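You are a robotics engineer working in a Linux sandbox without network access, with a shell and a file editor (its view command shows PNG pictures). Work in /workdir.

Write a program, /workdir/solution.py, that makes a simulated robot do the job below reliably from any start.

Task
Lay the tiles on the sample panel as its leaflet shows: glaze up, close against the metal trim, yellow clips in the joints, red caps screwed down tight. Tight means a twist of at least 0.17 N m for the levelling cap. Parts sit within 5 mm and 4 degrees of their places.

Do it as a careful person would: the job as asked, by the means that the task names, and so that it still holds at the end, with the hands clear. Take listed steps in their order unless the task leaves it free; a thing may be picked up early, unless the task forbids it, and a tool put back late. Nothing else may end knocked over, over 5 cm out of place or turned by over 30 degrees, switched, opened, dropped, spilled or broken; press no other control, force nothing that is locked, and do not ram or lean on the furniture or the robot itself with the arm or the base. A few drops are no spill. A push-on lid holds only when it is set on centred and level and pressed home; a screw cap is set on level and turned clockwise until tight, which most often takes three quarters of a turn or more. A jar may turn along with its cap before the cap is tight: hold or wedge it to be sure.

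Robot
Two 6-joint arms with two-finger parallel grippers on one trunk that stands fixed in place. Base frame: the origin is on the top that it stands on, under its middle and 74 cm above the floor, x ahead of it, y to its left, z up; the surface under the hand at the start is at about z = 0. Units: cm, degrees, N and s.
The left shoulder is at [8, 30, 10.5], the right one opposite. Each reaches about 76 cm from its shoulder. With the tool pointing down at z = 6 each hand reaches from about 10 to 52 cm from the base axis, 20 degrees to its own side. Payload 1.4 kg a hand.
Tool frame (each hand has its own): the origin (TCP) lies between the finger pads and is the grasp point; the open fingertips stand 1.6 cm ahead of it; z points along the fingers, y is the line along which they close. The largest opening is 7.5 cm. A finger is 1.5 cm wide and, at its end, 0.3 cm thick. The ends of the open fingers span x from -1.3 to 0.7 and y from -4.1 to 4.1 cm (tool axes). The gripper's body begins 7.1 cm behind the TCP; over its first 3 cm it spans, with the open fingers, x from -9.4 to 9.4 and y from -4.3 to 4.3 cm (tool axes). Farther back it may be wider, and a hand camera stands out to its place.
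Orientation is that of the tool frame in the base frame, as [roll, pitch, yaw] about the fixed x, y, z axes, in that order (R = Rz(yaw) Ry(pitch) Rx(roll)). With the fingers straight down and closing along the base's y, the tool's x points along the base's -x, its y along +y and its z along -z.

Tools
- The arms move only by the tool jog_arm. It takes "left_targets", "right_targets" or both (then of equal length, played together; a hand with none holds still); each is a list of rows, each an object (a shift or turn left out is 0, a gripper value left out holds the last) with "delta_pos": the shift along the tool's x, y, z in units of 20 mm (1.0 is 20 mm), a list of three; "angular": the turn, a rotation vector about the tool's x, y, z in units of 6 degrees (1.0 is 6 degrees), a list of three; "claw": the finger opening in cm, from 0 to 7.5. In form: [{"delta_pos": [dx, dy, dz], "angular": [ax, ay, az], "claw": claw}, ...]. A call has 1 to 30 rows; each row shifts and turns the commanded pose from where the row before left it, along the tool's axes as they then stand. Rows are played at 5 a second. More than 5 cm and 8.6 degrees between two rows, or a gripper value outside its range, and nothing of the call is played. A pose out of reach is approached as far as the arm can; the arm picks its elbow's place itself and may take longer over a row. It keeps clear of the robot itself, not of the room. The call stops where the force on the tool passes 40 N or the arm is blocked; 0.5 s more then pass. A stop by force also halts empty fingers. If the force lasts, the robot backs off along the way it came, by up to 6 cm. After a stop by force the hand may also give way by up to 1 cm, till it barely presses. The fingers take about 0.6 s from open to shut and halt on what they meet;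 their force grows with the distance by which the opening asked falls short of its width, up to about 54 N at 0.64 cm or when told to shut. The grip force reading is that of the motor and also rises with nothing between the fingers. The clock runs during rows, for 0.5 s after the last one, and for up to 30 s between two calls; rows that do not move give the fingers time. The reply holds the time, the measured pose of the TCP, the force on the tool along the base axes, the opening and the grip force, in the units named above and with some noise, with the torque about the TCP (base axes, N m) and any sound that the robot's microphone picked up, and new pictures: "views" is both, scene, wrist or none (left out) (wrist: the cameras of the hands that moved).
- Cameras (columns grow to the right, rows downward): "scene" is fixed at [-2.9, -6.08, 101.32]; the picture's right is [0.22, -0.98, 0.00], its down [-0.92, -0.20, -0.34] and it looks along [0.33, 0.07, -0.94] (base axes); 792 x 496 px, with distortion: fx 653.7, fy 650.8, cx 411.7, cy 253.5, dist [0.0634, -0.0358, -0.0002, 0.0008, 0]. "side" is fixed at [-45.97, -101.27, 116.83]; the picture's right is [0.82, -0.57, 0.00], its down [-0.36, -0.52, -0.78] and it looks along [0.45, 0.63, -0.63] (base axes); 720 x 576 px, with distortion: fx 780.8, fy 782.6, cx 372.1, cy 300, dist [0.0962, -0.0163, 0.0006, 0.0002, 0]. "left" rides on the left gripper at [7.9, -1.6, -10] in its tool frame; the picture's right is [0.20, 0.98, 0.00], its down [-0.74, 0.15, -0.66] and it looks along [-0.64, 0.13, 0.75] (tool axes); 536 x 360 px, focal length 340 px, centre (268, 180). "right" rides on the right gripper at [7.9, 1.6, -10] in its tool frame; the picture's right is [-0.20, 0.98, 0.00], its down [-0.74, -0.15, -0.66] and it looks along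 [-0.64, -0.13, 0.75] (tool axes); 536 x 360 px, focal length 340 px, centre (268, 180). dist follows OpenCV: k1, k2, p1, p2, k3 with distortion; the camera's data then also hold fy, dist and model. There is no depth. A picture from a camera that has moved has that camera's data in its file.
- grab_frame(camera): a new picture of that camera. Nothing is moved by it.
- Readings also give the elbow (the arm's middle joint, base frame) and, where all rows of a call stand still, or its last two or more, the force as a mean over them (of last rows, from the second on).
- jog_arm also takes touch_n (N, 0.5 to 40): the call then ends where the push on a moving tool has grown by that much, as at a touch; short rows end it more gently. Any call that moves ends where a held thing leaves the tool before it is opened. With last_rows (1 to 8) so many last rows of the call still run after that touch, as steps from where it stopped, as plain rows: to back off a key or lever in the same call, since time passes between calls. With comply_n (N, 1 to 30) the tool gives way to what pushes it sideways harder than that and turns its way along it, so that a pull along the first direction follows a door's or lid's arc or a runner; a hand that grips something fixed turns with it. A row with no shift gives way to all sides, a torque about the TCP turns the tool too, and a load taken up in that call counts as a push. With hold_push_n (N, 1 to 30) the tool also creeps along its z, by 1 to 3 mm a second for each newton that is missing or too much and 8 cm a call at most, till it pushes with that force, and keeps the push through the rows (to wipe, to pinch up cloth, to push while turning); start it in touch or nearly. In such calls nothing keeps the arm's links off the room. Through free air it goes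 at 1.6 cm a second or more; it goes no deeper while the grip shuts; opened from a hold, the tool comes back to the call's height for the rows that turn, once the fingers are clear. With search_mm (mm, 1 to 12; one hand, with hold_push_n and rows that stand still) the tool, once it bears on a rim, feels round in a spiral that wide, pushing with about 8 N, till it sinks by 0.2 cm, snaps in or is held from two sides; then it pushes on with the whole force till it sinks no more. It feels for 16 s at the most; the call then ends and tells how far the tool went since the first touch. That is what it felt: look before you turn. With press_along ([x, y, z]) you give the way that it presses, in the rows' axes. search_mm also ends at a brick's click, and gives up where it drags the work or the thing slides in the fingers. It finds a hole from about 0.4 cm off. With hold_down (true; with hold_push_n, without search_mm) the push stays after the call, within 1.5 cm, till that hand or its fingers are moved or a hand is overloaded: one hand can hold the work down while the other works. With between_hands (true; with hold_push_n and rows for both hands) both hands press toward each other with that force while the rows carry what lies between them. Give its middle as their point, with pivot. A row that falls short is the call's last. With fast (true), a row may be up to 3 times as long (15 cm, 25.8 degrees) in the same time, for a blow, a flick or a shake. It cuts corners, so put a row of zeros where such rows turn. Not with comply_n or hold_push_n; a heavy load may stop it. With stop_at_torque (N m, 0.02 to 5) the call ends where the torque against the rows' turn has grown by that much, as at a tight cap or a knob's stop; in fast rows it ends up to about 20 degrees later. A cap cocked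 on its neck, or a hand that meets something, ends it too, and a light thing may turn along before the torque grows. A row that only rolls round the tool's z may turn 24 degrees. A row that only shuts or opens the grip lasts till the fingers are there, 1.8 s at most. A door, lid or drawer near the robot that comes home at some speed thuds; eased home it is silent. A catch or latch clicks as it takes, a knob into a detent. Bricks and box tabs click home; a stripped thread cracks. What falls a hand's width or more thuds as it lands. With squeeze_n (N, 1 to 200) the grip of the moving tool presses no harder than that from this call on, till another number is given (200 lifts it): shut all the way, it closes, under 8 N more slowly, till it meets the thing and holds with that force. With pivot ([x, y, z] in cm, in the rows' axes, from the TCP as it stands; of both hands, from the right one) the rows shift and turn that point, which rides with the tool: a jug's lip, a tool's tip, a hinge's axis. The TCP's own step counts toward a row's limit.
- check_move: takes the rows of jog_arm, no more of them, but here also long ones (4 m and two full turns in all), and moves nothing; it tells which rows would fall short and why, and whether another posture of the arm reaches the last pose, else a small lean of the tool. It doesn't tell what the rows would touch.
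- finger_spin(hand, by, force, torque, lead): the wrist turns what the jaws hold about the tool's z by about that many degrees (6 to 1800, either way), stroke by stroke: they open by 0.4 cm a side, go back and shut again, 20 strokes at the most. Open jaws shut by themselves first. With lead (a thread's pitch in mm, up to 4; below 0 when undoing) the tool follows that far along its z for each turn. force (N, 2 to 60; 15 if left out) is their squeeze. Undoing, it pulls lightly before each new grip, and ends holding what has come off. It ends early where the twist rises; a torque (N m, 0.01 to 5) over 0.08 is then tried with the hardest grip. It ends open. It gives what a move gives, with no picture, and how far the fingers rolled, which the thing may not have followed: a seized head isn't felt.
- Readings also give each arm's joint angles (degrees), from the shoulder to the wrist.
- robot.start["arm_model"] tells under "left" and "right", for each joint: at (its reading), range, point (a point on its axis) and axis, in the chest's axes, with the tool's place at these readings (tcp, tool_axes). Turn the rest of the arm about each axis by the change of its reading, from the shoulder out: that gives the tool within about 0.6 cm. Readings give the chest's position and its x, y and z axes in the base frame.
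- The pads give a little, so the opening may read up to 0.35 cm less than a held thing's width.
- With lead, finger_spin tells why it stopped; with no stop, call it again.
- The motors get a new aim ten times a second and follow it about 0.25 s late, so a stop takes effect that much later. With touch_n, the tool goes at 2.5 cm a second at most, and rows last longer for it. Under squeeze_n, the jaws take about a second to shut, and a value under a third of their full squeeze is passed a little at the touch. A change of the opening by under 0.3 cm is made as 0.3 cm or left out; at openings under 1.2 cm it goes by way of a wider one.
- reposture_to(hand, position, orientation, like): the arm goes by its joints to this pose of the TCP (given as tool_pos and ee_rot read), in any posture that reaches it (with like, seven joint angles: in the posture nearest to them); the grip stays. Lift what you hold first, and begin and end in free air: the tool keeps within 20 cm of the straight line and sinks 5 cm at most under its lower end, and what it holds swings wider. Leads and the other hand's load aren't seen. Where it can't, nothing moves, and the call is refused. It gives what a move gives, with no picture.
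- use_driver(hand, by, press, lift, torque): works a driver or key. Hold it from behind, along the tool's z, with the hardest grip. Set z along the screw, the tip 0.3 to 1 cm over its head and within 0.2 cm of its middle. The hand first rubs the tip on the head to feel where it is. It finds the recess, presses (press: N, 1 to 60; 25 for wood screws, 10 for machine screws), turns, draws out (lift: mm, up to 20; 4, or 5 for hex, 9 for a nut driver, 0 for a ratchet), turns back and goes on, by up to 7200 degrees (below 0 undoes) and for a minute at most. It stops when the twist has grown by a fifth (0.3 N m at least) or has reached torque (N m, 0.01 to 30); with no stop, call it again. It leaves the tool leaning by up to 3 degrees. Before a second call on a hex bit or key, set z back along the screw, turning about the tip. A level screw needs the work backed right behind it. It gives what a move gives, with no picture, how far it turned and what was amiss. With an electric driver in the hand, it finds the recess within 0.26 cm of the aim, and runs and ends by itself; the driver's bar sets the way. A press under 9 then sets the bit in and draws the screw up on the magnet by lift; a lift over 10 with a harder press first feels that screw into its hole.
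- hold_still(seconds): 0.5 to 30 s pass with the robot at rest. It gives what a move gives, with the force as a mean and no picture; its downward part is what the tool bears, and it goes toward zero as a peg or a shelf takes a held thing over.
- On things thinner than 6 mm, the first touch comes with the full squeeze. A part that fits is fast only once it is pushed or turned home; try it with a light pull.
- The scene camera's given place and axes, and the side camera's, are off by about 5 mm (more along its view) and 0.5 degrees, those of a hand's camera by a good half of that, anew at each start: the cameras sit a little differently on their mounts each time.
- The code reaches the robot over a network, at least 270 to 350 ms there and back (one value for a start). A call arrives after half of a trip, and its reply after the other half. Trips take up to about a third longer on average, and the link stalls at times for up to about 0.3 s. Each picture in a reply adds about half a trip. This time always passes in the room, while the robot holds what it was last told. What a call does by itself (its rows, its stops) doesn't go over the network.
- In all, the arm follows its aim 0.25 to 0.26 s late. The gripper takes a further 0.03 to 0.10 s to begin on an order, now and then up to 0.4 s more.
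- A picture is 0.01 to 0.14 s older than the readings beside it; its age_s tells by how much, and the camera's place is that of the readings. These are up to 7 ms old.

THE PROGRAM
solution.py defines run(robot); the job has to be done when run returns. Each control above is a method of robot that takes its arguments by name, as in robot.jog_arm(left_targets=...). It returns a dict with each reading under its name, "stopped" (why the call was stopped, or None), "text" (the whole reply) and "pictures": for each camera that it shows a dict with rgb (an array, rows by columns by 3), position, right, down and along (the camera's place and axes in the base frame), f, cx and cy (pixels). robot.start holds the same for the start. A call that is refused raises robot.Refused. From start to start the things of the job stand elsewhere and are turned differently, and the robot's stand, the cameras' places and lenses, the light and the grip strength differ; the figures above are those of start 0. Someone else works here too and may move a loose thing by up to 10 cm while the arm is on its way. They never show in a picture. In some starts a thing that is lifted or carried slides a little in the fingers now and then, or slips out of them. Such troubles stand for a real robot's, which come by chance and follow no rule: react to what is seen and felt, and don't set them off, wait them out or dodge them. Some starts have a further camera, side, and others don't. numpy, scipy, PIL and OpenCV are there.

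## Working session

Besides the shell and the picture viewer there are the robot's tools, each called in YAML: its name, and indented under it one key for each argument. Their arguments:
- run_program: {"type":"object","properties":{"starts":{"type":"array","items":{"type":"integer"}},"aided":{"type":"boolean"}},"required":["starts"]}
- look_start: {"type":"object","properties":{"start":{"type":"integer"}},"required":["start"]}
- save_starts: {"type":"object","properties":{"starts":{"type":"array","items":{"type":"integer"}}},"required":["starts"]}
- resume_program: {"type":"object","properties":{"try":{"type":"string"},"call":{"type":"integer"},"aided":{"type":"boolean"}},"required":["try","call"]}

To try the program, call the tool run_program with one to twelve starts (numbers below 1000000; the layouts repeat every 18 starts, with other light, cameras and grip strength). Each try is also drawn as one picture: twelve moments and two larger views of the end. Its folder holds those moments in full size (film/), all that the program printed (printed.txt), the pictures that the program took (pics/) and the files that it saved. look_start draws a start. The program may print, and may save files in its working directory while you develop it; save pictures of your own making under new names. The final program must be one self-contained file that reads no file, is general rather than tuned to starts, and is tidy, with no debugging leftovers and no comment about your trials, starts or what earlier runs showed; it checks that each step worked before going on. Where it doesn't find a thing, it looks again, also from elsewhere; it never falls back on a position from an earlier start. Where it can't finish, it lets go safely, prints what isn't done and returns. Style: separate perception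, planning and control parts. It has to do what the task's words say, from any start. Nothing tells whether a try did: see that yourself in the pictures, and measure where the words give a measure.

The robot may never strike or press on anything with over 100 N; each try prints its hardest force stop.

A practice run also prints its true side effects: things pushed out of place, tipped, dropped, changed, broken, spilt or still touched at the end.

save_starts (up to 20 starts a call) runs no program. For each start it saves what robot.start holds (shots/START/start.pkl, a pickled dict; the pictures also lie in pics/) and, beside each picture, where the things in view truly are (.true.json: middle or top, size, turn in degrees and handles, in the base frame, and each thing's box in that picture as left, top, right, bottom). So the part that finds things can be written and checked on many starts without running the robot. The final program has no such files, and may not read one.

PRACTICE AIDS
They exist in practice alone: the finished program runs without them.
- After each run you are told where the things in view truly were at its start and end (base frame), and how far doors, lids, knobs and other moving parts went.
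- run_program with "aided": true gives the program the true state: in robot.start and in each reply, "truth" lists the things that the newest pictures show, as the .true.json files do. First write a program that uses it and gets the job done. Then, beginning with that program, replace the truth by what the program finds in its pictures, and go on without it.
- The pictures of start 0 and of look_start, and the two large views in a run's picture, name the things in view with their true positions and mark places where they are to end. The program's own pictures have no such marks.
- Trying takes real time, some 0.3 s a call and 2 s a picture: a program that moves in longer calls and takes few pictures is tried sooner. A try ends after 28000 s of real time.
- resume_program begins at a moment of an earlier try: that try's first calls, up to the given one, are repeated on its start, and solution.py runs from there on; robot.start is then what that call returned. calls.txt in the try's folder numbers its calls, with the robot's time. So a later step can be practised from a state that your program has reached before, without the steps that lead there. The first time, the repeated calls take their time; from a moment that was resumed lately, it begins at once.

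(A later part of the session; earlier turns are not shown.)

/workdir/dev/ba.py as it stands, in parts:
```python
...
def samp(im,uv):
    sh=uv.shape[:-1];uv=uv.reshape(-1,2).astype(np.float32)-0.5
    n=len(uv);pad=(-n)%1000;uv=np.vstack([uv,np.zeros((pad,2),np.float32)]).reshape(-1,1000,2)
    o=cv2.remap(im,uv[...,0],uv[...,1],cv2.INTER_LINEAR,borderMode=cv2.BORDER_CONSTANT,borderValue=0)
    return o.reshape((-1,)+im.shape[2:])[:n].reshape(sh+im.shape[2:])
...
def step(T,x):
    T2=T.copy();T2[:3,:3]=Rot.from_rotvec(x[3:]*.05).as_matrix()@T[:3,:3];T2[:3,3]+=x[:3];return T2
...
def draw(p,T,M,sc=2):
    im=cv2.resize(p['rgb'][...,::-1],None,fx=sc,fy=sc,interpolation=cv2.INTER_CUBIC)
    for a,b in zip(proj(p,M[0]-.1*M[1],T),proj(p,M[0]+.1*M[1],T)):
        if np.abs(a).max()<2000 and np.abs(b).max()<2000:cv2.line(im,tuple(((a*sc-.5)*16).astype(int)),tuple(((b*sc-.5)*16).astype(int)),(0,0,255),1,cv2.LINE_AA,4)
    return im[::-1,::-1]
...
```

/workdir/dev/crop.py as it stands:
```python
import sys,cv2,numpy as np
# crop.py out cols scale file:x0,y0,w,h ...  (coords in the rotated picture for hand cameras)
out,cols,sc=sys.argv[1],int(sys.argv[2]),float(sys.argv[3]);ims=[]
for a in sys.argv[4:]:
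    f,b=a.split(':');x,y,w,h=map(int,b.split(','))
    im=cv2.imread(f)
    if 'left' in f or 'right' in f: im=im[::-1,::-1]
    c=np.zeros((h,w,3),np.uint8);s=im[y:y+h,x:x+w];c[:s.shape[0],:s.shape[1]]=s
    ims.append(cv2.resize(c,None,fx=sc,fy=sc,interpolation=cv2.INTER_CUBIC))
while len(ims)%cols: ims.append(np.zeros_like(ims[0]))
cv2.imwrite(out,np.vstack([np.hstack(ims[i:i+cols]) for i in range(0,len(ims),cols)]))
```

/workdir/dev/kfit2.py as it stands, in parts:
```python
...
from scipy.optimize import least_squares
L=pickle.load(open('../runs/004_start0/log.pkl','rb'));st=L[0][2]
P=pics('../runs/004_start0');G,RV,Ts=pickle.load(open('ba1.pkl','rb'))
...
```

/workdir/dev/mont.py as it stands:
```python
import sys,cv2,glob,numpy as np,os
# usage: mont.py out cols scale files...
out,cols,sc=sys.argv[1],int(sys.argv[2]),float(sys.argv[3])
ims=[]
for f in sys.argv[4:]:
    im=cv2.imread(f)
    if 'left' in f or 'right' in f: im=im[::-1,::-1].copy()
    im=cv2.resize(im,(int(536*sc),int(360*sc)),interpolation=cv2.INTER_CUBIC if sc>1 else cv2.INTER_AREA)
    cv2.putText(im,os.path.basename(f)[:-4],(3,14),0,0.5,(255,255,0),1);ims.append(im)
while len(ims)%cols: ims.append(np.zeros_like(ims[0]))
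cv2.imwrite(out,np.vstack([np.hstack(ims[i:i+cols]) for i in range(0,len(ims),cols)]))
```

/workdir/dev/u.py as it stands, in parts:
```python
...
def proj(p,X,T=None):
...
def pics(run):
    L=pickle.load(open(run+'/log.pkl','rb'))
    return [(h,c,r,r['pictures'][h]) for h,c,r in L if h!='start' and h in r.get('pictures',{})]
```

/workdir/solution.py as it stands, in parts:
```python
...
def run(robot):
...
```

run_program:
  starts: [0]
  aided: true

```text
start 0: the program ran to its end; ended at 122 s after 69 calls; force stops 0; side effects: none; picture: runs/005_start0/film.png
truly, at the start (base frame, cm): tile sample panel middle [38.5, 9.5, 2.7], turned -90.0 degrees; green brick tile middle [46.0, 37.0, 2.2], turned -90.0 degrees; white brick tile middle [46.0, -18.0, 2.2], turned -90.0 degrees; white brick tile middle [37.8, -18.0, 2.2], turned -90.0 degrees; green brick tile middle [37.8, 37.0, 2.2], turned -90.0 degrees; green brick tile middle [29.6, 37.0, 2.2], turned -90.0 degrees; white brick tile middle [29.6, -18.0, 2.2], turned -90.0 degrees; levelling clip middle [19.6, 35.0, 2.9], turned 61.0 degrees; levelling clip middle [23.0, 27.5, 2.9], turned -90.0 degrees; levelling clip middle [24.2, 22.5, 2.9], turned -28.0 degrees; levelling clip middle [17.9, 17.9, 2.5], turned 113.0 degrees; levelling cap middle [18.3, 5.3, 2.1], turned -112.0 degrees; levelling cap middle [18.7, -2.3, 2.2], turned -138.0 degrees; levelling cap middle [23.0, -8.5, 2.4], turned -90.0 degrees; levelling cap middle [11.9, -15.2, 1.5], turned 164.0 degrees; tile sample kit board middle [34.5, 9.5, 0.9], turned -90.0 degrees
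truly, at the end (base frame, cm): tile sample panel middle [38.5, 9.5, 2.7], turned -90.0 degrees; green brick tile middle [46.0, 37.0, 2.2], turned -90.0 degrees; white brick tile middle [46.0, -18.0, 2.2], turned -90.0 degrees; white brick tile middle [37.8, -18.0, 2.2], turned -90.0 degrees; green brick tile middle [37.8, 37.0, 2.2], turned -90.0 degrees; green brick tile middle [29.6, 37.0, 2.2], turned -90.0 degrees; white brick tile middle [29.6, -18.0, 2.2], turned -90.0 degrees; levelling clip middle [19.6, 35.0, 2.9], turned 61.0 degrees; levelling clip middle [23.0, 27.5, 2.9], turned -90.0 degrees; levelling clip middle [24.2, 22.5, 2.9], turned -28.0 degrees; levelling clip middle [17.9, 17.9, 2.5], turned 113.0 degrees; levelling cap middle [18.3, 5.3, 2.1], turned -112.0 degrees; levelling cap middle [18.7, -2.3, 2.2], turned -138.0 degrees; levelling cap middle [23.0, -8.5, 2.4], turned -90.0 degrees; levelling cap middle [11.9, -15.2, 1.5], turned 164.0 degrees; tile sample kit board middle [34.5, 9.5, 0.9], turned -90.0 degrees
, 68.2, 90.0, -65.7]
0 0.4 [ 0.36 -0.07  0.03] [179.9, 0.1, 90.2] [24.1, 18.6, 0.0, 93.0, 68.3, 90.0, -65.7]
0 0.5 [ 0.39 -0.05 -0.02] [179.9, 0.1, 90.2] [24.0, 18.7, 0.0, 93.0, 68.2, 90.0, -65.8]
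0 0.4 [ 0.37 -0.07  0.  ] [179.9, 0.1, 90.2] [24.1, 18.7, 0.0, 93.0, 68.2, 90.0, -65.8]
0 0.3 [ 0.36 -0.12  0.01] [179.9, 0.1, 90.1] [24.1, 18.6, 0.0, 93.0, 68.2, 90.0, -65.7]
0 0.2 [ 0.26 -0.12 -0.09] [180.0, 0.0, 90.1] [24.2, 18.6, 0.0, 93.3, 68.1, 90.0, -65.7]
0 0.1 [ 0.23 -0.09 -0.09] [-179.9, 0.0, 90.1] [24.2, 18.6, 0.0, 93.3, 68.2, 90.0, -65.7]
0 0 [ 0.09 -0.03 -0.11] [-179.7, -0.1, 90.1] [24.2, 18.4, 0.0, 93.6, 68.2, 90.0, -65.7]
1 0.1 [ 0.09  0.05 -0.14] [-179.7, -0.1, 90.1] [24.1, 18.4, 0.0, 93.7, 68.2, 90.0, -65.8]
1 0.2 [ 0.07  0.1  -0.19] [-179.6, -0.1, 90.1] [24.0, 18.4, 0.0, 93.9, 68.2, 90.0, -65.8]
1 0.3 [ 0.02  0.19 -0.19] [-179.6, -0.1, 90.1] [23.9, 18.2, 0.0, 94.1, 68.1, 90.0, -66.0]
1 0.4 [ 0.01  0.18 -0.19] [-179.6, -0.1, 90.1] [23.9, 18.2, 0.0, 94.1, 68.1, 90.0, -65.9]
1 0.5 [-0.08  0.38 -0.16] [-179.7, -0.1, 90.1] [23.7, 17.9, 0.0, 94.5, 68.0, 90.0, -66.2]
1 0.4 [-0.1   0.22 -0.21] [-179.7, -0.1, 90.0] [23.9, 17.9, 0.0, 94.5, 67.9, 90.0, -66.1]
1 0.3 [-0.11  0.29 -0.19] [-179.6, -0.1, 90.1] [23.8, 17.9, 0.0, 94.5, 68.0, 90.0, -66.1]
1 0.2 [-0.08  0.17 -0.14] [-179.7, -0.1, 90.0] [24.0, 17.9, 0.0, 94.4, 68.0, 90.0, -66.1]
1 0.1 [-0.03  0.12 -0.09] [-179.8, -0.1, 90.0] [24.0, 17.9, 0.0, 94.3, 68.0, 90.0, -66.0]
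1 0 [-0.05  0.08 -0.08] [-179.8, 0.0, 90.0] [24.2, 17.9, 0.0, 94.3, 68.0, 90.0, -65.9]
2 0.1 [-0.05  0.08 -0.08] [-179.8, 0.0, 90.0] [24.1, 17.9, 0.0, 94.3, 68.0, 90.0, -65.9]
2 0.2 [-0.02  0.06  0.07] [-179.9, 0.0, 90.0] [24.2, 17.9, 0.0, 93.9, 68.3, 90.0, -65.9]
2 0.3 [ 0.03 -0.01  0.22] [180.0, 0.0, 90.0] [24.2, 17.9, 0.0, 93.6, 68.5, 90.0, -65.9]
2 0.4 [ 0.   -0.06  0.23] [180.0, 0.1, 90.0] [24.3, 17.9, 0.0, 93.6, 68.5, 90.0, -65.8]
2 0.5 [-0.02 -0.06  0.32] [-179.9, 0.0, 90.0] [24.3, 17.9, 0.0, 93.3, 68.9, 90.0, -65.7]
2 0.4 [ 0.02 -0.02  0.31] [-179.9, 0.0, 90.0] [24.2, 17.9, 0.0, 93.3, 68.8, 90.0, -65.7]
2 0.3 [ 0.03 -0.04  0.3 ] [180.0, 0.0, 90.0] [24.3, 17.9, 0.0, 93.3, 68.8, 90.0, -65.7]
2 0.2 [ 0.05 -0.03  0.31] [180.0, 0.0, 90.1] [24.2, 17.9, 0.0, 93.4, 68.7, 90.0, -65.7]
2 0.1 [ 0.04 -0.07  0.21] [179.9, 0.1, 90.0] [24.3, 17.9, 0.0, 93.6, 68.4, 90.0, -65.7]
2 0 [ 0.04 -0.12  0.12] [179.9, 0.1, 90.0] [24.4, 17.9, 0.0, 93.8, 68.2, 90.0, -65.7]
7.5 7.5 0.1 88.0
5 4.99 0.1 89.8
2.5 2.51 0.0 91.6
1 0.99 0.0 93.4
0 0.0 41.4 95.2
```

```bash
cd /workdir; head -12 runs/005_start0/printed.txt;  P=runs/005_start0/pics; ls $P | grep png | tr '\n' ' '
```

```text
7.5 7.5 0.1 3.8
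5 4.99 0.1 5.5
2.5 2.51 0.1 7.3
1 0.99 0.0 9.1
0 0.0 41.7 10.7
0 0.1 [ 0.02 -0.04  0.01] [-179.9, 0.0, 90.1] [24.3, 18.1, 0.0, 93.8, 68.1, 90.0, -65.6]
0 0.2 [ 0.09  0.07 -0.01] [-179.9, 0.0, 90.3] [24.0, 18.1, 0.0, 93.8, 68.2, 90.0, -65.7]
0 0.3 [0.21 0.   0.02] [180.0, 0.1, 90.2] [24.1, 18.3, 0.0, 93.5, 68.2, 90.0, -65.7]
0 0.4 [ 0.36 -0.07  0.03] [179.9, 0.1, 90.2] [24.1, 18.6, 0.0, 93.0, 68.3, 90.0, -65.7]
0 0.5 [ 0.39 -0.05 -0.02] [179.9, 0.1, 90.2] [24.0, 18.7, 0.0, 93.0, 68.2, 90.0, -65.8]
0 0.4 [ 0.37 -0.07  0.  ] [179.9, 0.1, 90.2] [24.1, 18.7, 0.0, 93.0, 68.2, 90.0, -65.8]
0 0.3 [ 0.36 -0.12  0.01] [179.9, 0.1, 90.1] [24.1, 18.6, 0.0, 93.0, 68.2, 90.0, -65.7]
000_left.png 000_right.png 000_scene.png 000_side.png 002_left.png 003_left.png 005_left.png 006_left.png 007_left.png 010_left.png 011_left.png 014_left.png 015_left.png 017_left.png 018_left.png 019_left.png 021_left.png 022_left.png 024_left.png 025_left.png 069_right.png 070_right.png 071_right.png 073_right.png 074_right.png 077_right.png 078_right.png 079_right.png 081_right.png 082_right.png 084_right.png 085_right.png 087_right.png 088_right.png 089_right.png 
```

```bash
cd /workdir; P=runs/005_start0/pics; python3 dev/mont.py dev/m.png 3 1.0 $P/002_left.png $P/005_left.png $P/007_left.png $P/069_right.png $P/071_right.png $P/074_right.png $P/011_left.png $P/017_left.png $P/021_left.png $P/079_right.png $P/084_right.png $P/089_right.png
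```

```text
(no output)
```

View /workdir/dev/m.png

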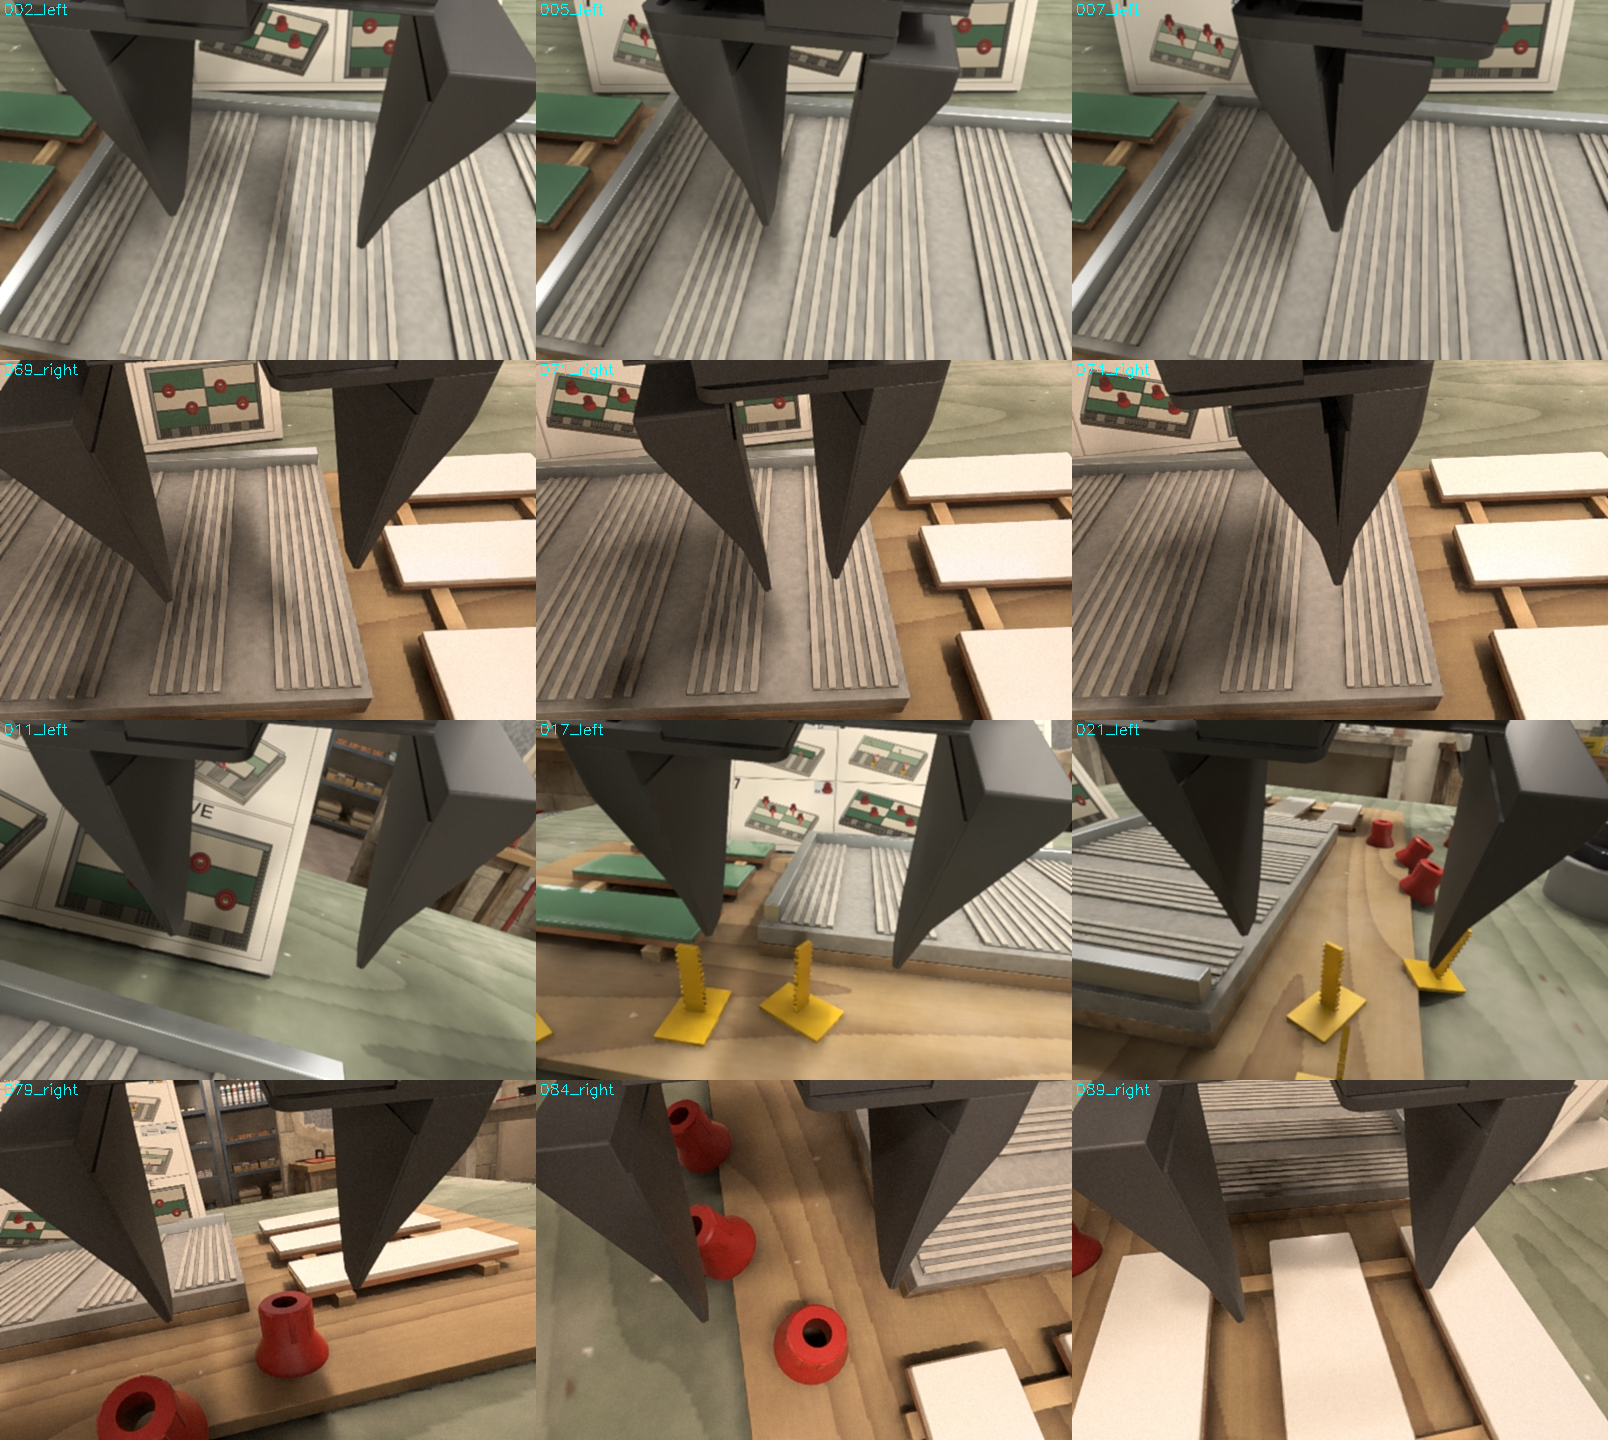

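```bash
cd /workdir/dev; cat > fing.py <<'E'
from ba import *
def mountT(h):
    s=1 if h=='left' else -1
    T=np.eye(4);T[:3,:3]=Rot.from_matrix(np.array([[0.2029*s,0.9792,0],[-0.7386,0.1531*s,-0.6566],[-0.643,0.1332*s,0.7542]]).T).as_matrix();T[:3,3]=[7.9,-1.6*s,-10];return T
if __name__=='__main__':
  P=pics('../runs/005_start0')
  for h,ks in(('left',range(0,3)),('right',range(16,19))):
    M=mountT(h);psi=np.radians(np.arange(32,70,1.5));ss=np.arange(-1.3,1.3,.002)
    E=[]
    for k in ks:
        hh,c,r,p=P[k];assert hh==h;w=r[h+'_grip_width']
        g=cv2.GaussianBlur(np.log(p['rgb'].astype(np.float32).mean(2)+8),(0,0),.6)
        rows=[]
        for a in psi:
            X=M[:3,3]+10*np.c_[np.full(len(ss),-np.sin(a)),ss,np.full(len(ss),np.cos(a))]
            pr=samp(g,proj(p,X,M));dark=(pr<np.log(100 if h=='left' else 88))
            e=[]
            for sg in(1,-1):
                s0=(sg*(w/2+.4)-M[1,3])/(13.5-(np.degrees(a)-33)*.1);i=np.argmin(np.abs(ss-s0))
                c_=np.where(dark)[0];i=c_[np.argmin(np.abs(c_-i))]
                lo=hi=i
                while lo>0 and dark[lo]:lo-=1
                while hi<len(ss)-1 and dark[hi]:hi+=1
                e+=[ss[lo],ss[hi]] if sg>0 else [ss[hi],ss[lo]]
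            rows.append(e)
        E.append((w,np.array(rows)))
    for j,a in enumerate(psi):
        o=[]
        for c in(0,1):
            A=[];b=[]
            for w,e in E[:3 if c==9 else 2]:
                A+=[[e[j,c],-1,1],[e[j,2+c],1,1]];b+=[w/2,-w/2]
            x,res=np.linalg.lstsq(np.array(A),np.array(b),rcond=None)[:2]
            o+=[M[0,3]-x[0]*np.sin(a),x[1],M[2,3]+x[0]*np.cos(a),x[2],np.sqrt(res[0])]
        print(h,'%.1f'%np.degrees(a),np.array(o[:5]),np.array(o[5:]))
E
python3 fing.py; cd ..;  P=runs/005_start0/pics; python3 dev/crop.py dev/m.png 4 5 $P/002_left.png:130,150,70,80 $P/002_left.png:340,180,70,80  $P/006_left.png:230,170,70,80 $P/007_left.png:230,170,70,80
```

```text
left 32.0 [ 0.59  0.    1.69 -1.69  0.01] [ 0.59  0.35  1.69 -1.79  0.01]
left 33.5 [ 0.2  -0.03  1.63 -1.69  0.  ] [ 0.84  0.33  0.66 -1.73  0.05]
left 35.0 [-0.28 -0.01  1.68 -1.71  0.  ] [ 1.91 -0.01 -1.44 -1.55  0.2 ]
left 36.5 [-0.58 -0.03  1.46 -1.7   0.  ] [ 0.52  0.72 -0.02 -1.82  0.04]
left 38.0 [-1.08  0.04  1.49 -1.74  0.03] [ 0.68  0.71 -0.76 -1.78  0.01]
left 39.5 [-1.78  0.17  1.75 -1.8   0.09] [ 2.58  0.1  -3.55 -1.62  0.29]
left 41.0 [-1.9   0.15  1.27 -1.79  0.03] [ 2.3   0.23 -3.56 -1.51  0.25]
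left 42.5 [-1.73 -0.01  0.51 -1.71  0.  ] [ 0.98  1.06 -2.45 -1.73  0.08]
left 44.0 [-1.89 -0.01  0.14 -1.7   0.01] [ 2.89  0.18 -4.81 -1.42  0.33]
left 45.5 [-2.27  0.04 -0.01 -1.72  0.03] [ 0.56  1.83 -2.79 -2.04  0.  ]
left 47.0 [-2.77  0.14 -0.05 -1.78  0.03] [ 6.38 -1.82 -8.59 -0.67  0.72]
left 48.5 [-3.16  0.19 -0.22 -1.79  0.01] [ 5.17 -0.99 -7.59 -0.94  0.58]
left 50.0 [-4.73  0.3   0.6  -1.71  0.69] [ 2.21  1.01 -5.22 -1.53  0.23]
left 51.5 [-2.97 -1.02 -1.36 -0.67  0.93] [ 0.35  2.37 -3.99 -1.9   0.02]
left 53.0 [-3.62  0.16 -1.32 -1.8   0.01] [ 1.04  2.   -4.83 -1.7   0.11]
left 54.5 [-3.84  0.19 -1.62 -1.78  0.01] [ 0.71  2.29 -4.87 -1.73  0.02]
left 56.0 [ 0.21 -1.18 -4.82 -1.32  0.38] [ 0.63  2.4  -5.09 -1.7   0.03]
left 57.5 [-4.41  0.23 -2.16 -1.79  0.  ] [ 0.71  2.38 -5.42 -1.68  0.04]
left 59.0 [-3.32 -0.17 -3.26 -1.67  0.12] [ 6.57 -1.81 -9.2  -0.01  0.73]
left 60.5 [-1.98 -0.68 -4.41 -1.38  0.09] [ 6.54 -1.79 -9.23 -0.01  0.73]
left 62.0 [-324.53   45.26  166.76  -32.94    0.4 ] [ 0.35  1.61 -5.98 -2.76  0.09]
left 63.5 [ 0.15 -2.16 -6.14 -0.18  0.62] [-0.22  1.94 -5.95 -2.99  0.22]
left 65.0 [-1.85 -1.74 -5.45 -0.21  0.28] [-0.6   2.09 -6.04 -3.18  0.24]
left 66.5 [-2.18 -1.91 -5.62 -0.21  0.04] [-2.96  5.74 -5.28 -6.51  0.89]
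left 68.0 [-1.79 -2.29 -6.08 -0.53  0.87] [-7.02  8.92 -3.97 -8.84  0.89]
left 69.5 [ 595.66  475.97 -229.76  335.4     0.89] [-579.86  475.97  209.76 -335.4     0.89]
right 32.0 [ 2.07  0.06 -0.66  1.83  0.89] [ 5.01 -1.16 -5.37  0.85  0.9 ]
right 33.5 [-0.5   0.14  2.69  1.8   0.09] [ 3.43 -0.79 -3.25  0.59  0.39]
right 35.0 [ 0.39 -0.31  0.73  1.47  0.12] [ 3.13 -0.68 -3.18  0.75  0.37]
right 36.5 [-0.87  0.06  1.85  1.54  0.04] [ 2.75 -0.35 -3.04  0.95  0.01]
right 38.0 [-1.5   0.14  2.03  1.63  0.06] [ 1.38  0.23 -1.65  1.2   0.14]
right 39.5 [-2.23  0.24  2.29  1.78  0.13] [ 0.37  1.06 -0.87  1.12  0.9 ]
right 41.0 [-2.39  0.12  1.84  1.84  0.14] [ 0.48  1.36 -1.47  1.03  0.61]
right 42.5 [-2.96  0.13  1.85  1.97  0.15] [-0.98  2.26 -0.31  1.27  0.24]
right 44.0 [-2.12  0.04  0.38  1.52  0.01] [-1.08  2.44 -0.7   1.99  0.65]
right 45.5 [-2.15 -0.03 -0.13  1.51  0.04] [-0.02  1.66 -2.22  1.48  0.03]
right 47.0 [-2.41  0.01 -0.38  1.49  0.01] [ 0.25  1.63 -2.87  1.46  0.  ]
right 48.5 [-2.78  0.09 -0.55  1.5   0.  ] [ 0.26  1.77 -3.24  1.46  0.01]
right 50.0 [-3.15  0.13 -0.73  1.51  0.01] [ 0.39  1.83 -3.7   1.44  0.  ]
right 51.5 [-3.26  0.1  -1.12  1.48  0.  ] [ 0.46  1.93 -4.08  1.45  0.02]
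right 53.0 [-3.49  0.1  -1.42  1.48  0.  ] [ 0.48  2.06 -4.41  1.44  0.03]
right 54.5 [-3.71  0.11 -1.72  1.5   0.  ] [ 0.44  2.2  -4.68  1.43  0.01]
right 56.0 [-4.06  0.16 -1.93  1.49  0.01] [ 0.25  6.37 -4.84 -2.48  0.89]
right 57.5 [-4.26  0.17 -2.25  1.48  0.01] [ 6.58 -1.85 -9.16 -0.06  0.74]
right 59.0 [-4.19  0.09 -2.74  1.45  0.01] [ 6.54 -1.82 -9.18 -0.05  0.74]
right 60.5 [ 0.97 -1.51 -6.08  1.01  0.44] [ 6.51 -1.8  -9.21 -0.04  0.74]
right 62.0 [ 0.94 -1.53 -6.3   1.    0.45] [ 6.47 -1.77 -9.24 -0.04  0.73]
right 63.5 [-5.16  0.2  -3.49  1.44  0.  ] [ 6.46 -1.77 -9.28 -0.03  0.73]
right 65.0 [ 0.32 -2.19 -6.47 -0.05  0.29] [ 6.37 -1.68 -9.29 -0.04  0.72]
right 66.5 [ 1.11 -2.42 -7.05  0.14  0.2 ] [ 6.67 -1.69 -9.47  0.32  0.89]
right 68.0 [ 0.93 -2.43 -7.18  0.12  0.24] [-22.72  25.63   2.37  14.18   0.89]
right 69.5 [-6.44 -2.49 -4.64 -1.34  0.89] [-2.6   6.26 -6.08  5.19  0.89]
```

View /workdir/dev/m.png

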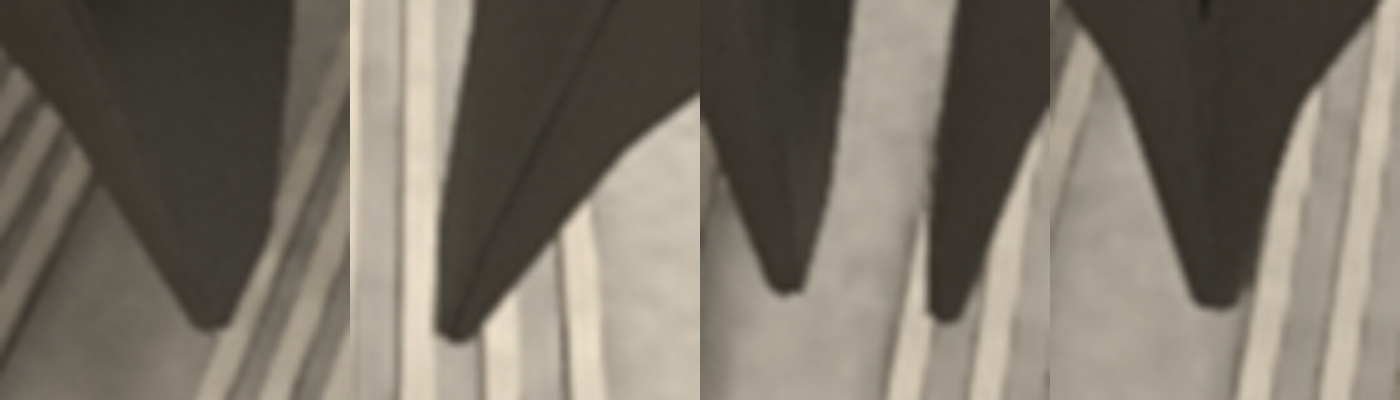

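```bash
cd /workdir/dev; cat > fing2.py <<'E'
from fing import *
# shape: curves as knots
S0=np.array([ 0.6,1.6, .27, -1.1,1.6,0.0, -4.0,-1.9,.14, .6,.65,-.4, .55,2.0,-4.3, 0.0])
def fmodel(S,w):
    xn,zt,t0,xf,zf,yi=S[:6]
    A=[xn,yi,zt];B=[xf,S[15],zf];C=[S[6],S[8],S[7]];A2=[xn,t0,zt];Dk=[S[9],S[10],S[11]];E=[S[12],S[13],S[14]]
    P=[];D=[];I=[]
    for sg in(1,-1):
        for j,(a,b,n,t0_,t1_) in enumerate(((C,B,16,0,.92),(B,A,8,.15,.92),(A,A2,1,.4,.6),(A2,Dk,8,.08,.8),(Dk,E,12,.2,1))):
            a=np.array(a)*[1,sg,1]+[0,sg*w/2,0];b=np.array(b)*[1,sg,1]+[0,sg*w/2,0];t=np.linspace(t0_,t1_,n) if n>1 else np.array([.5])
            P.append(a+t[:,None]*(b-a));D.append(np.tile(-sg*(b-a)/np.linalg.norm(b-a),(n,1)));I+=[j]*n
    return np.vstack(P),np.vstack(D),np.ones(len(I),int),np.array(I)
def fmeas(p,T,M,rng):
    P,D,K,I=M;uv=proj(p,P,T);t=proj(p,P+.01*D,T)-uv;t/=np.linalg.norm(t,axis=1)[:,None]+1e-12;n=np.c_[t[:,1],-t[:,0]]
    o=np.arange(-rng-1,rng+1.01,.5);S=uv[:,None,None]+o[None,:,None,None]*n[:,None,None]+np.array([-1,0,1])[None,None,:,None]*t[:,None,None]
    pr=samp(p['lin'],S).mean(2);g=pr[:,2:]-pr[:,:-2]
    j=np.clip((g*np.exp(-.5*(o[1:-1]/rng)**2)/(pr[:,:-2]+10)).argmax(1),1,g.shape[1]-2);r=np.arange(len(j))
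    for _ in range(3):
        j=np.clip(j+(g[r,j+1]>g[r,j])*1,1,g.shape[1]-2)
    a,b,c=g[r,j-1],g[r,j],g[r,j+1];ok=(b>=a)&(b>=c)&(b>4)
    d=o[1:-1][j]+.25*(a-c)/np.minimum(a-2*b+c,-1e-9)
    return np.where(ok)[0],(uv+d[:,None]*n)[ok],n[ok]
def fcoarse(p,T,M):
    P,D,K,I=M;uv=proj(p,P,T);t=proj(p,P+.01*D,T)-uv;t/=np.linalg.norm(t,axis=1)[:,None];n=np.c_[t[:,1],-t[:,0]]
    g=np.stack(np.meshgrid(*[np.arange(-.8,.81,.08)]*3),-1).reshape(-1,3)
    UV=proj(p,(P[None]-g[:,None]).reshape(-1,3),T).reshape(len(g),-1,2)
    s=np.clip(samp(p['g'],UV+2*n)-samp(p['g'],UV-2*n),-.1,.3).mean(1);T=T.copy();T[:3,3]+=g[s.argmax()];return T
def pp(p):
    p['lin']=cv2.GaussianBlur(p['rgb'].astype(np.float32).mean(2),(0,0),.6);p['g']=np.log(p['lin']+8)
if __name__=='__main__':
  obs=[]
  for run in('004_start0','005_start0'):
    for h,c,r,p in pics('../runs/'+run)[::1 if run[2]=='5' else 3]:
        if r[h+'_grip_width']>4:obs.append(((0,h),r[h+'_grip_width'],p))
  for s in range(18):
    d=pickle.load(open(f'../shots/{s}/start.pkl','rb'))
    for h in('left','right'):obs.append(((s,h),7.5,d['pictures'][h]))
  Ts={};S=S0.copy()
  for k,w,p in obs:
    pp(p)
    if k not in Ts:Ts[k]=fcoarse(p,mountT(k[1]),fmodel(S,w))
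  ks=list(Ts);ng=len(S)
  for rng in(5,4,3,3,2.5,2):
    ms=[fmeas(p,Ts[k],fmodel(S,w),rng) for k,w,p in obs]
    for inner in range(4):
        N=ng+6*len(ks);H=np.zeros((N,N));b=np.zeros(N);allr=[]
        for (k,w,p),(i,q,n) in zip(obs,ms):
            a=ks.index(k);f=lambda S,T:((proj(p,fmodel(S,w)[0][i],T)-q)*n).sum(1);r=f(S,Ts[k]);J=np.zeros((len(i),N))
            for j in range(ng):J[:,j]=(f(S+1e-4*np.eye(ng)[j],Ts[k])-r)/1e-4
            for j in range(6):J[:,ng+6*a+j]=(f(S,step(Ts[k],1e-4*np.eye(6)[j]))-r)/1e-4
            wt=1/(1+(r/.6)**2)/(5 if k[0]==0 else 1);H+=J.T@(J*wt[:,None]);b+=J.T@(wt*r);allr.append(r)
        for a,k in enumerate(ks):
            M=mountT(k[1]);e=np.r_[Ts[k][:3,3]-M[:3,3],Rot.from_matrix(Ts[k][:3,:3]@M[:3,:3].T).as_rotvec()/.05];W=np.array([1/.25**2]*3+[1/(np.radians(.25)/.05)**2]*3)
            sl=slice(ng+6*a,ng+6*a+6);H[sl,sl]+=np.diag(W);b[sl]+=W*e
        H[:ng,:ng]+=np.eye(ng)*4;b[:ng]+=4*(S-S0)
        x=-np.linalg.solve(H,b);S=S+x[:ng]
        for a,k in enumerate(ks):Ts[k]=step(Ts[k],x[ng+6*a:ng+6*a+6])
    print(S,np.median(np.abs(np.concatenate(allr))))
  E=np.array([np.r_[Ts[k][:3,3]-mountT(k[1])[:3,3],np.degrees(Rot.from_matrix(Ts[k][:3,:3]@mountT(k[1])[:3,:3].T).as_rotvec())] for k in ks])
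  print(E[:8],E.std(0),np.abs(E).max(0))
  pickle.dump((S,Ts),open('fing.pkl','wb'))
  cv2.imwrite('m.png',np.vstack([np.hstack([draw(obs[j][2],Ts[obs[j][0]],fmodel(S,obs[j][1]),1.3) for j in jj]) for jj in((11,12),(-1,-4))]))
E
python3 fing2.py
```

```text
[ 1.25  0.69 -0.   -0.21  0.1  -0.3  -2.97 -2.8  -0.25  1.49  0.1  -1.    1.29  1.41 -4.49 -0.38] 1.7560100941741439
[ 1.21  0.71  0.02 -0.16 -0.32 -0.3  -3.16 -2.72 -0.22  1.53  0.04 -0.84  1.28  1.47 -4.59 -0.44] 1.3831397406263175
[ 1.19  0.75  0.03 -0.3  -0.26 -0.3  -3.39 -2.71 -0.19  1.53  0.06 -0.99  1.21  1.55 -4.53 -0.42] 0.9247307091259676
[ 1.22  0.67  0.05 -0.37 -0.24 -0.31 -3.51 -2.56 -0.15  1.54  0.06 -1.04  1.18  1.6  -4.53 -0.42] 0.981343939808806
[ 1.28  0.56  0.04 -0.5  -0.13 -0.33 -3.61 -2.47 -0.14  1.46  0.1  -1.    1.17  1.64 -4.54 -0.41] 0.7823865406723323
[ 1.3   0.52  0.04 -0.61 -0.03 -0.34 -3.61 -2.46 -0.14  1.44  0.08 -0.98  1.2   1.62 -4.54 -0.4 ] 0.5366155089060953
[[-0.6   0.65  0.   -0.08 -0.08 -0.1 ]
 [-0.37  0.48  0.31 -0.14 -0.02 -0.06]
 [ 0.91 -0.36  0.17  0.1   0.16 -0.03]
 [-0.25  0.44 -0.06 -0.08 -0.06 -0.08]
 [-0.15 -0.43  0.05  0.06 -0.01  0.06]
 [ 0.09  0.54 -0.13 -0.13 -0.03 -0.04]
 [ 0.16 -0.12  0.07  0.01  0.03  0.03]
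 [ 0.16  0.62  0.02 -0.08  0.02 -0.11]] [0.36 0.43 0.13 0.08 0.06 0.07] [0.91 0.99 0.31 0.18 0.16 0.13]
```

View /workdir/dev/m.png

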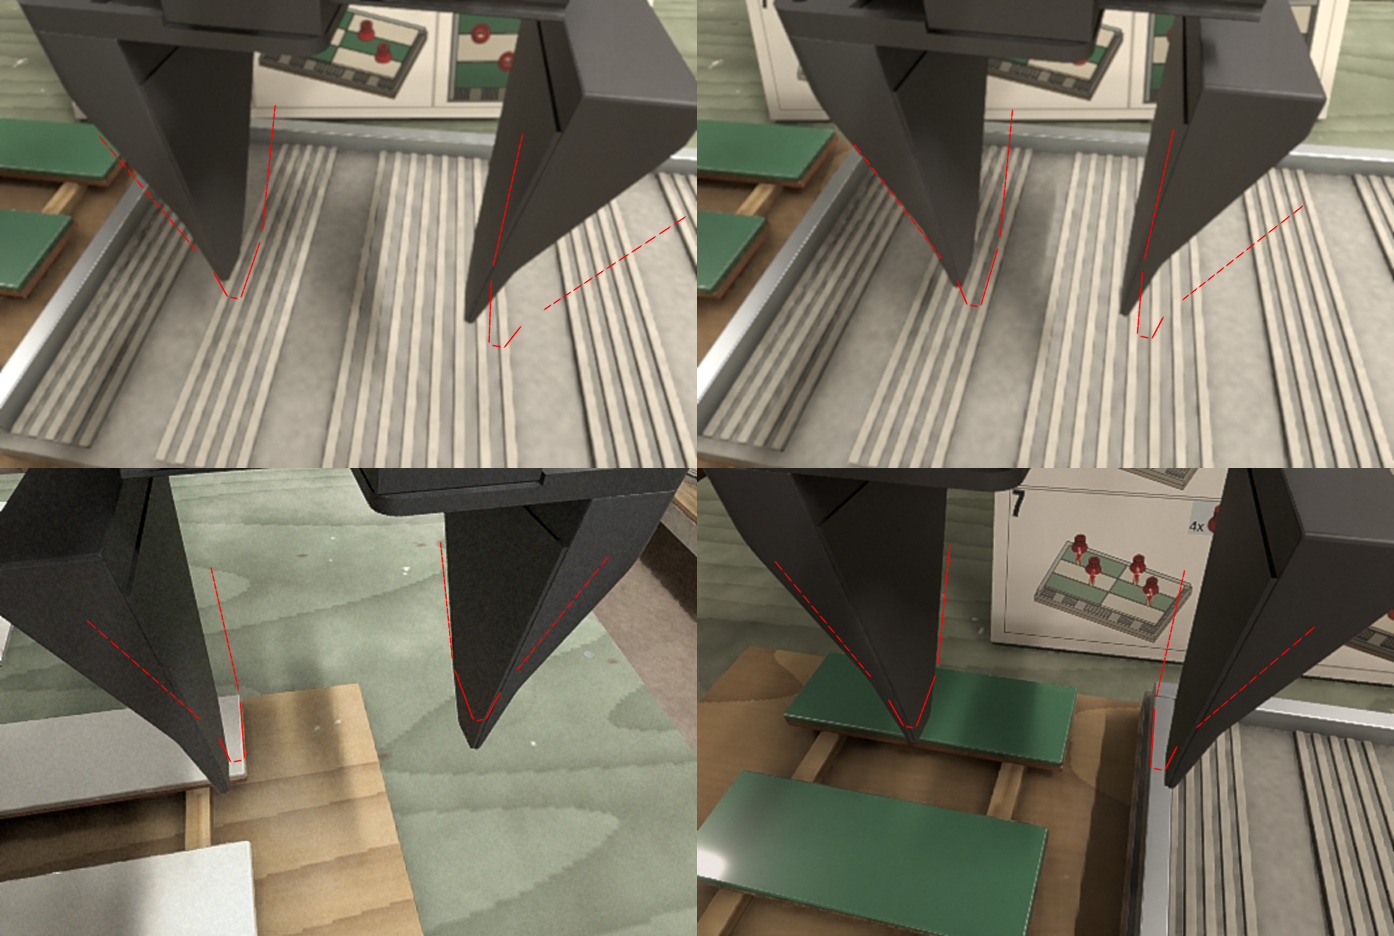

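```bash
cd /workdir/dev; sed -i 's/np.tile(-sg\*(b-a)/np.tile(sg*(b-a)/' fing2.py; python3 fing2.py
```

```text
[ 0.64  1.53  0.29 -0.74  1.25  0.01 -3.8  -2.16  0.16  0.65  0.83 -1.48  0.63  2.32 -4.94 -0.01] 0.13275205782103505
[ 0.64  1.52  0.3  -0.65  1.33  0.01 -3.74 -2.13  0.15  0.67  0.75 -1.21  0.62  2.13 -4.36 -0.02] 0.13838153324177327
[ 0.64  1.51  0.3  -0.64  1.39  0.02 -3.73 -2.13  0.15  0.66  0.76 -1.21  0.64  2.07 -4.26 -0.01] 0.12367303081656328
[ 0.64  1.51  0.29 -0.62  1.4   0.02 -3.74 -2.13  0.15  0.66  0.77 -1.21  0.64  2.08 -4.28 -0.01] 0.11973704912351356
[ 0.65  1.5   0.29 -0.62  1.4   0.02 -3.73 -2.13  0.15  0.66  0.77 -1.21  0.64  2.08 -4.27 -0.01] 0.11829890891314404
[ 0.65  1.5   0.29 -0.62  1.4   0.02 -3.74 -2.13  0.15  0.66  0.77 -1.21  0.64  2.07 -4.26 -0.01] 0.11638198622954334
[[ 0.09 -0.15 -0.27 -0.27 -0.18  0.3 ]
 [ 0.3  -0.12 -0.14 -0.14  0.01  0.07]
 [ 0.01 -0.15 -0.24  0.15 -0.1  -0.1 ]
 [ 0.02 -0.04 -0.28 -0.15  0.01  0.06]
 [-0.07 -0.2   0.07 -0.24 -0.02  0.24]
 [-0.15  0.3   0.32 -0.03 -0.01 -0.1 ]
 [-0.33  0.15  0.31 -0.   -0.07  0.01]
 [-0.07  0.11  0.13 -0.08  0.11 -0.07]] [0.25 0.15 0.26 0.15 0.08 0.11] [0.63 0.41 0.57 0.34 0.18 0.3 ]
```

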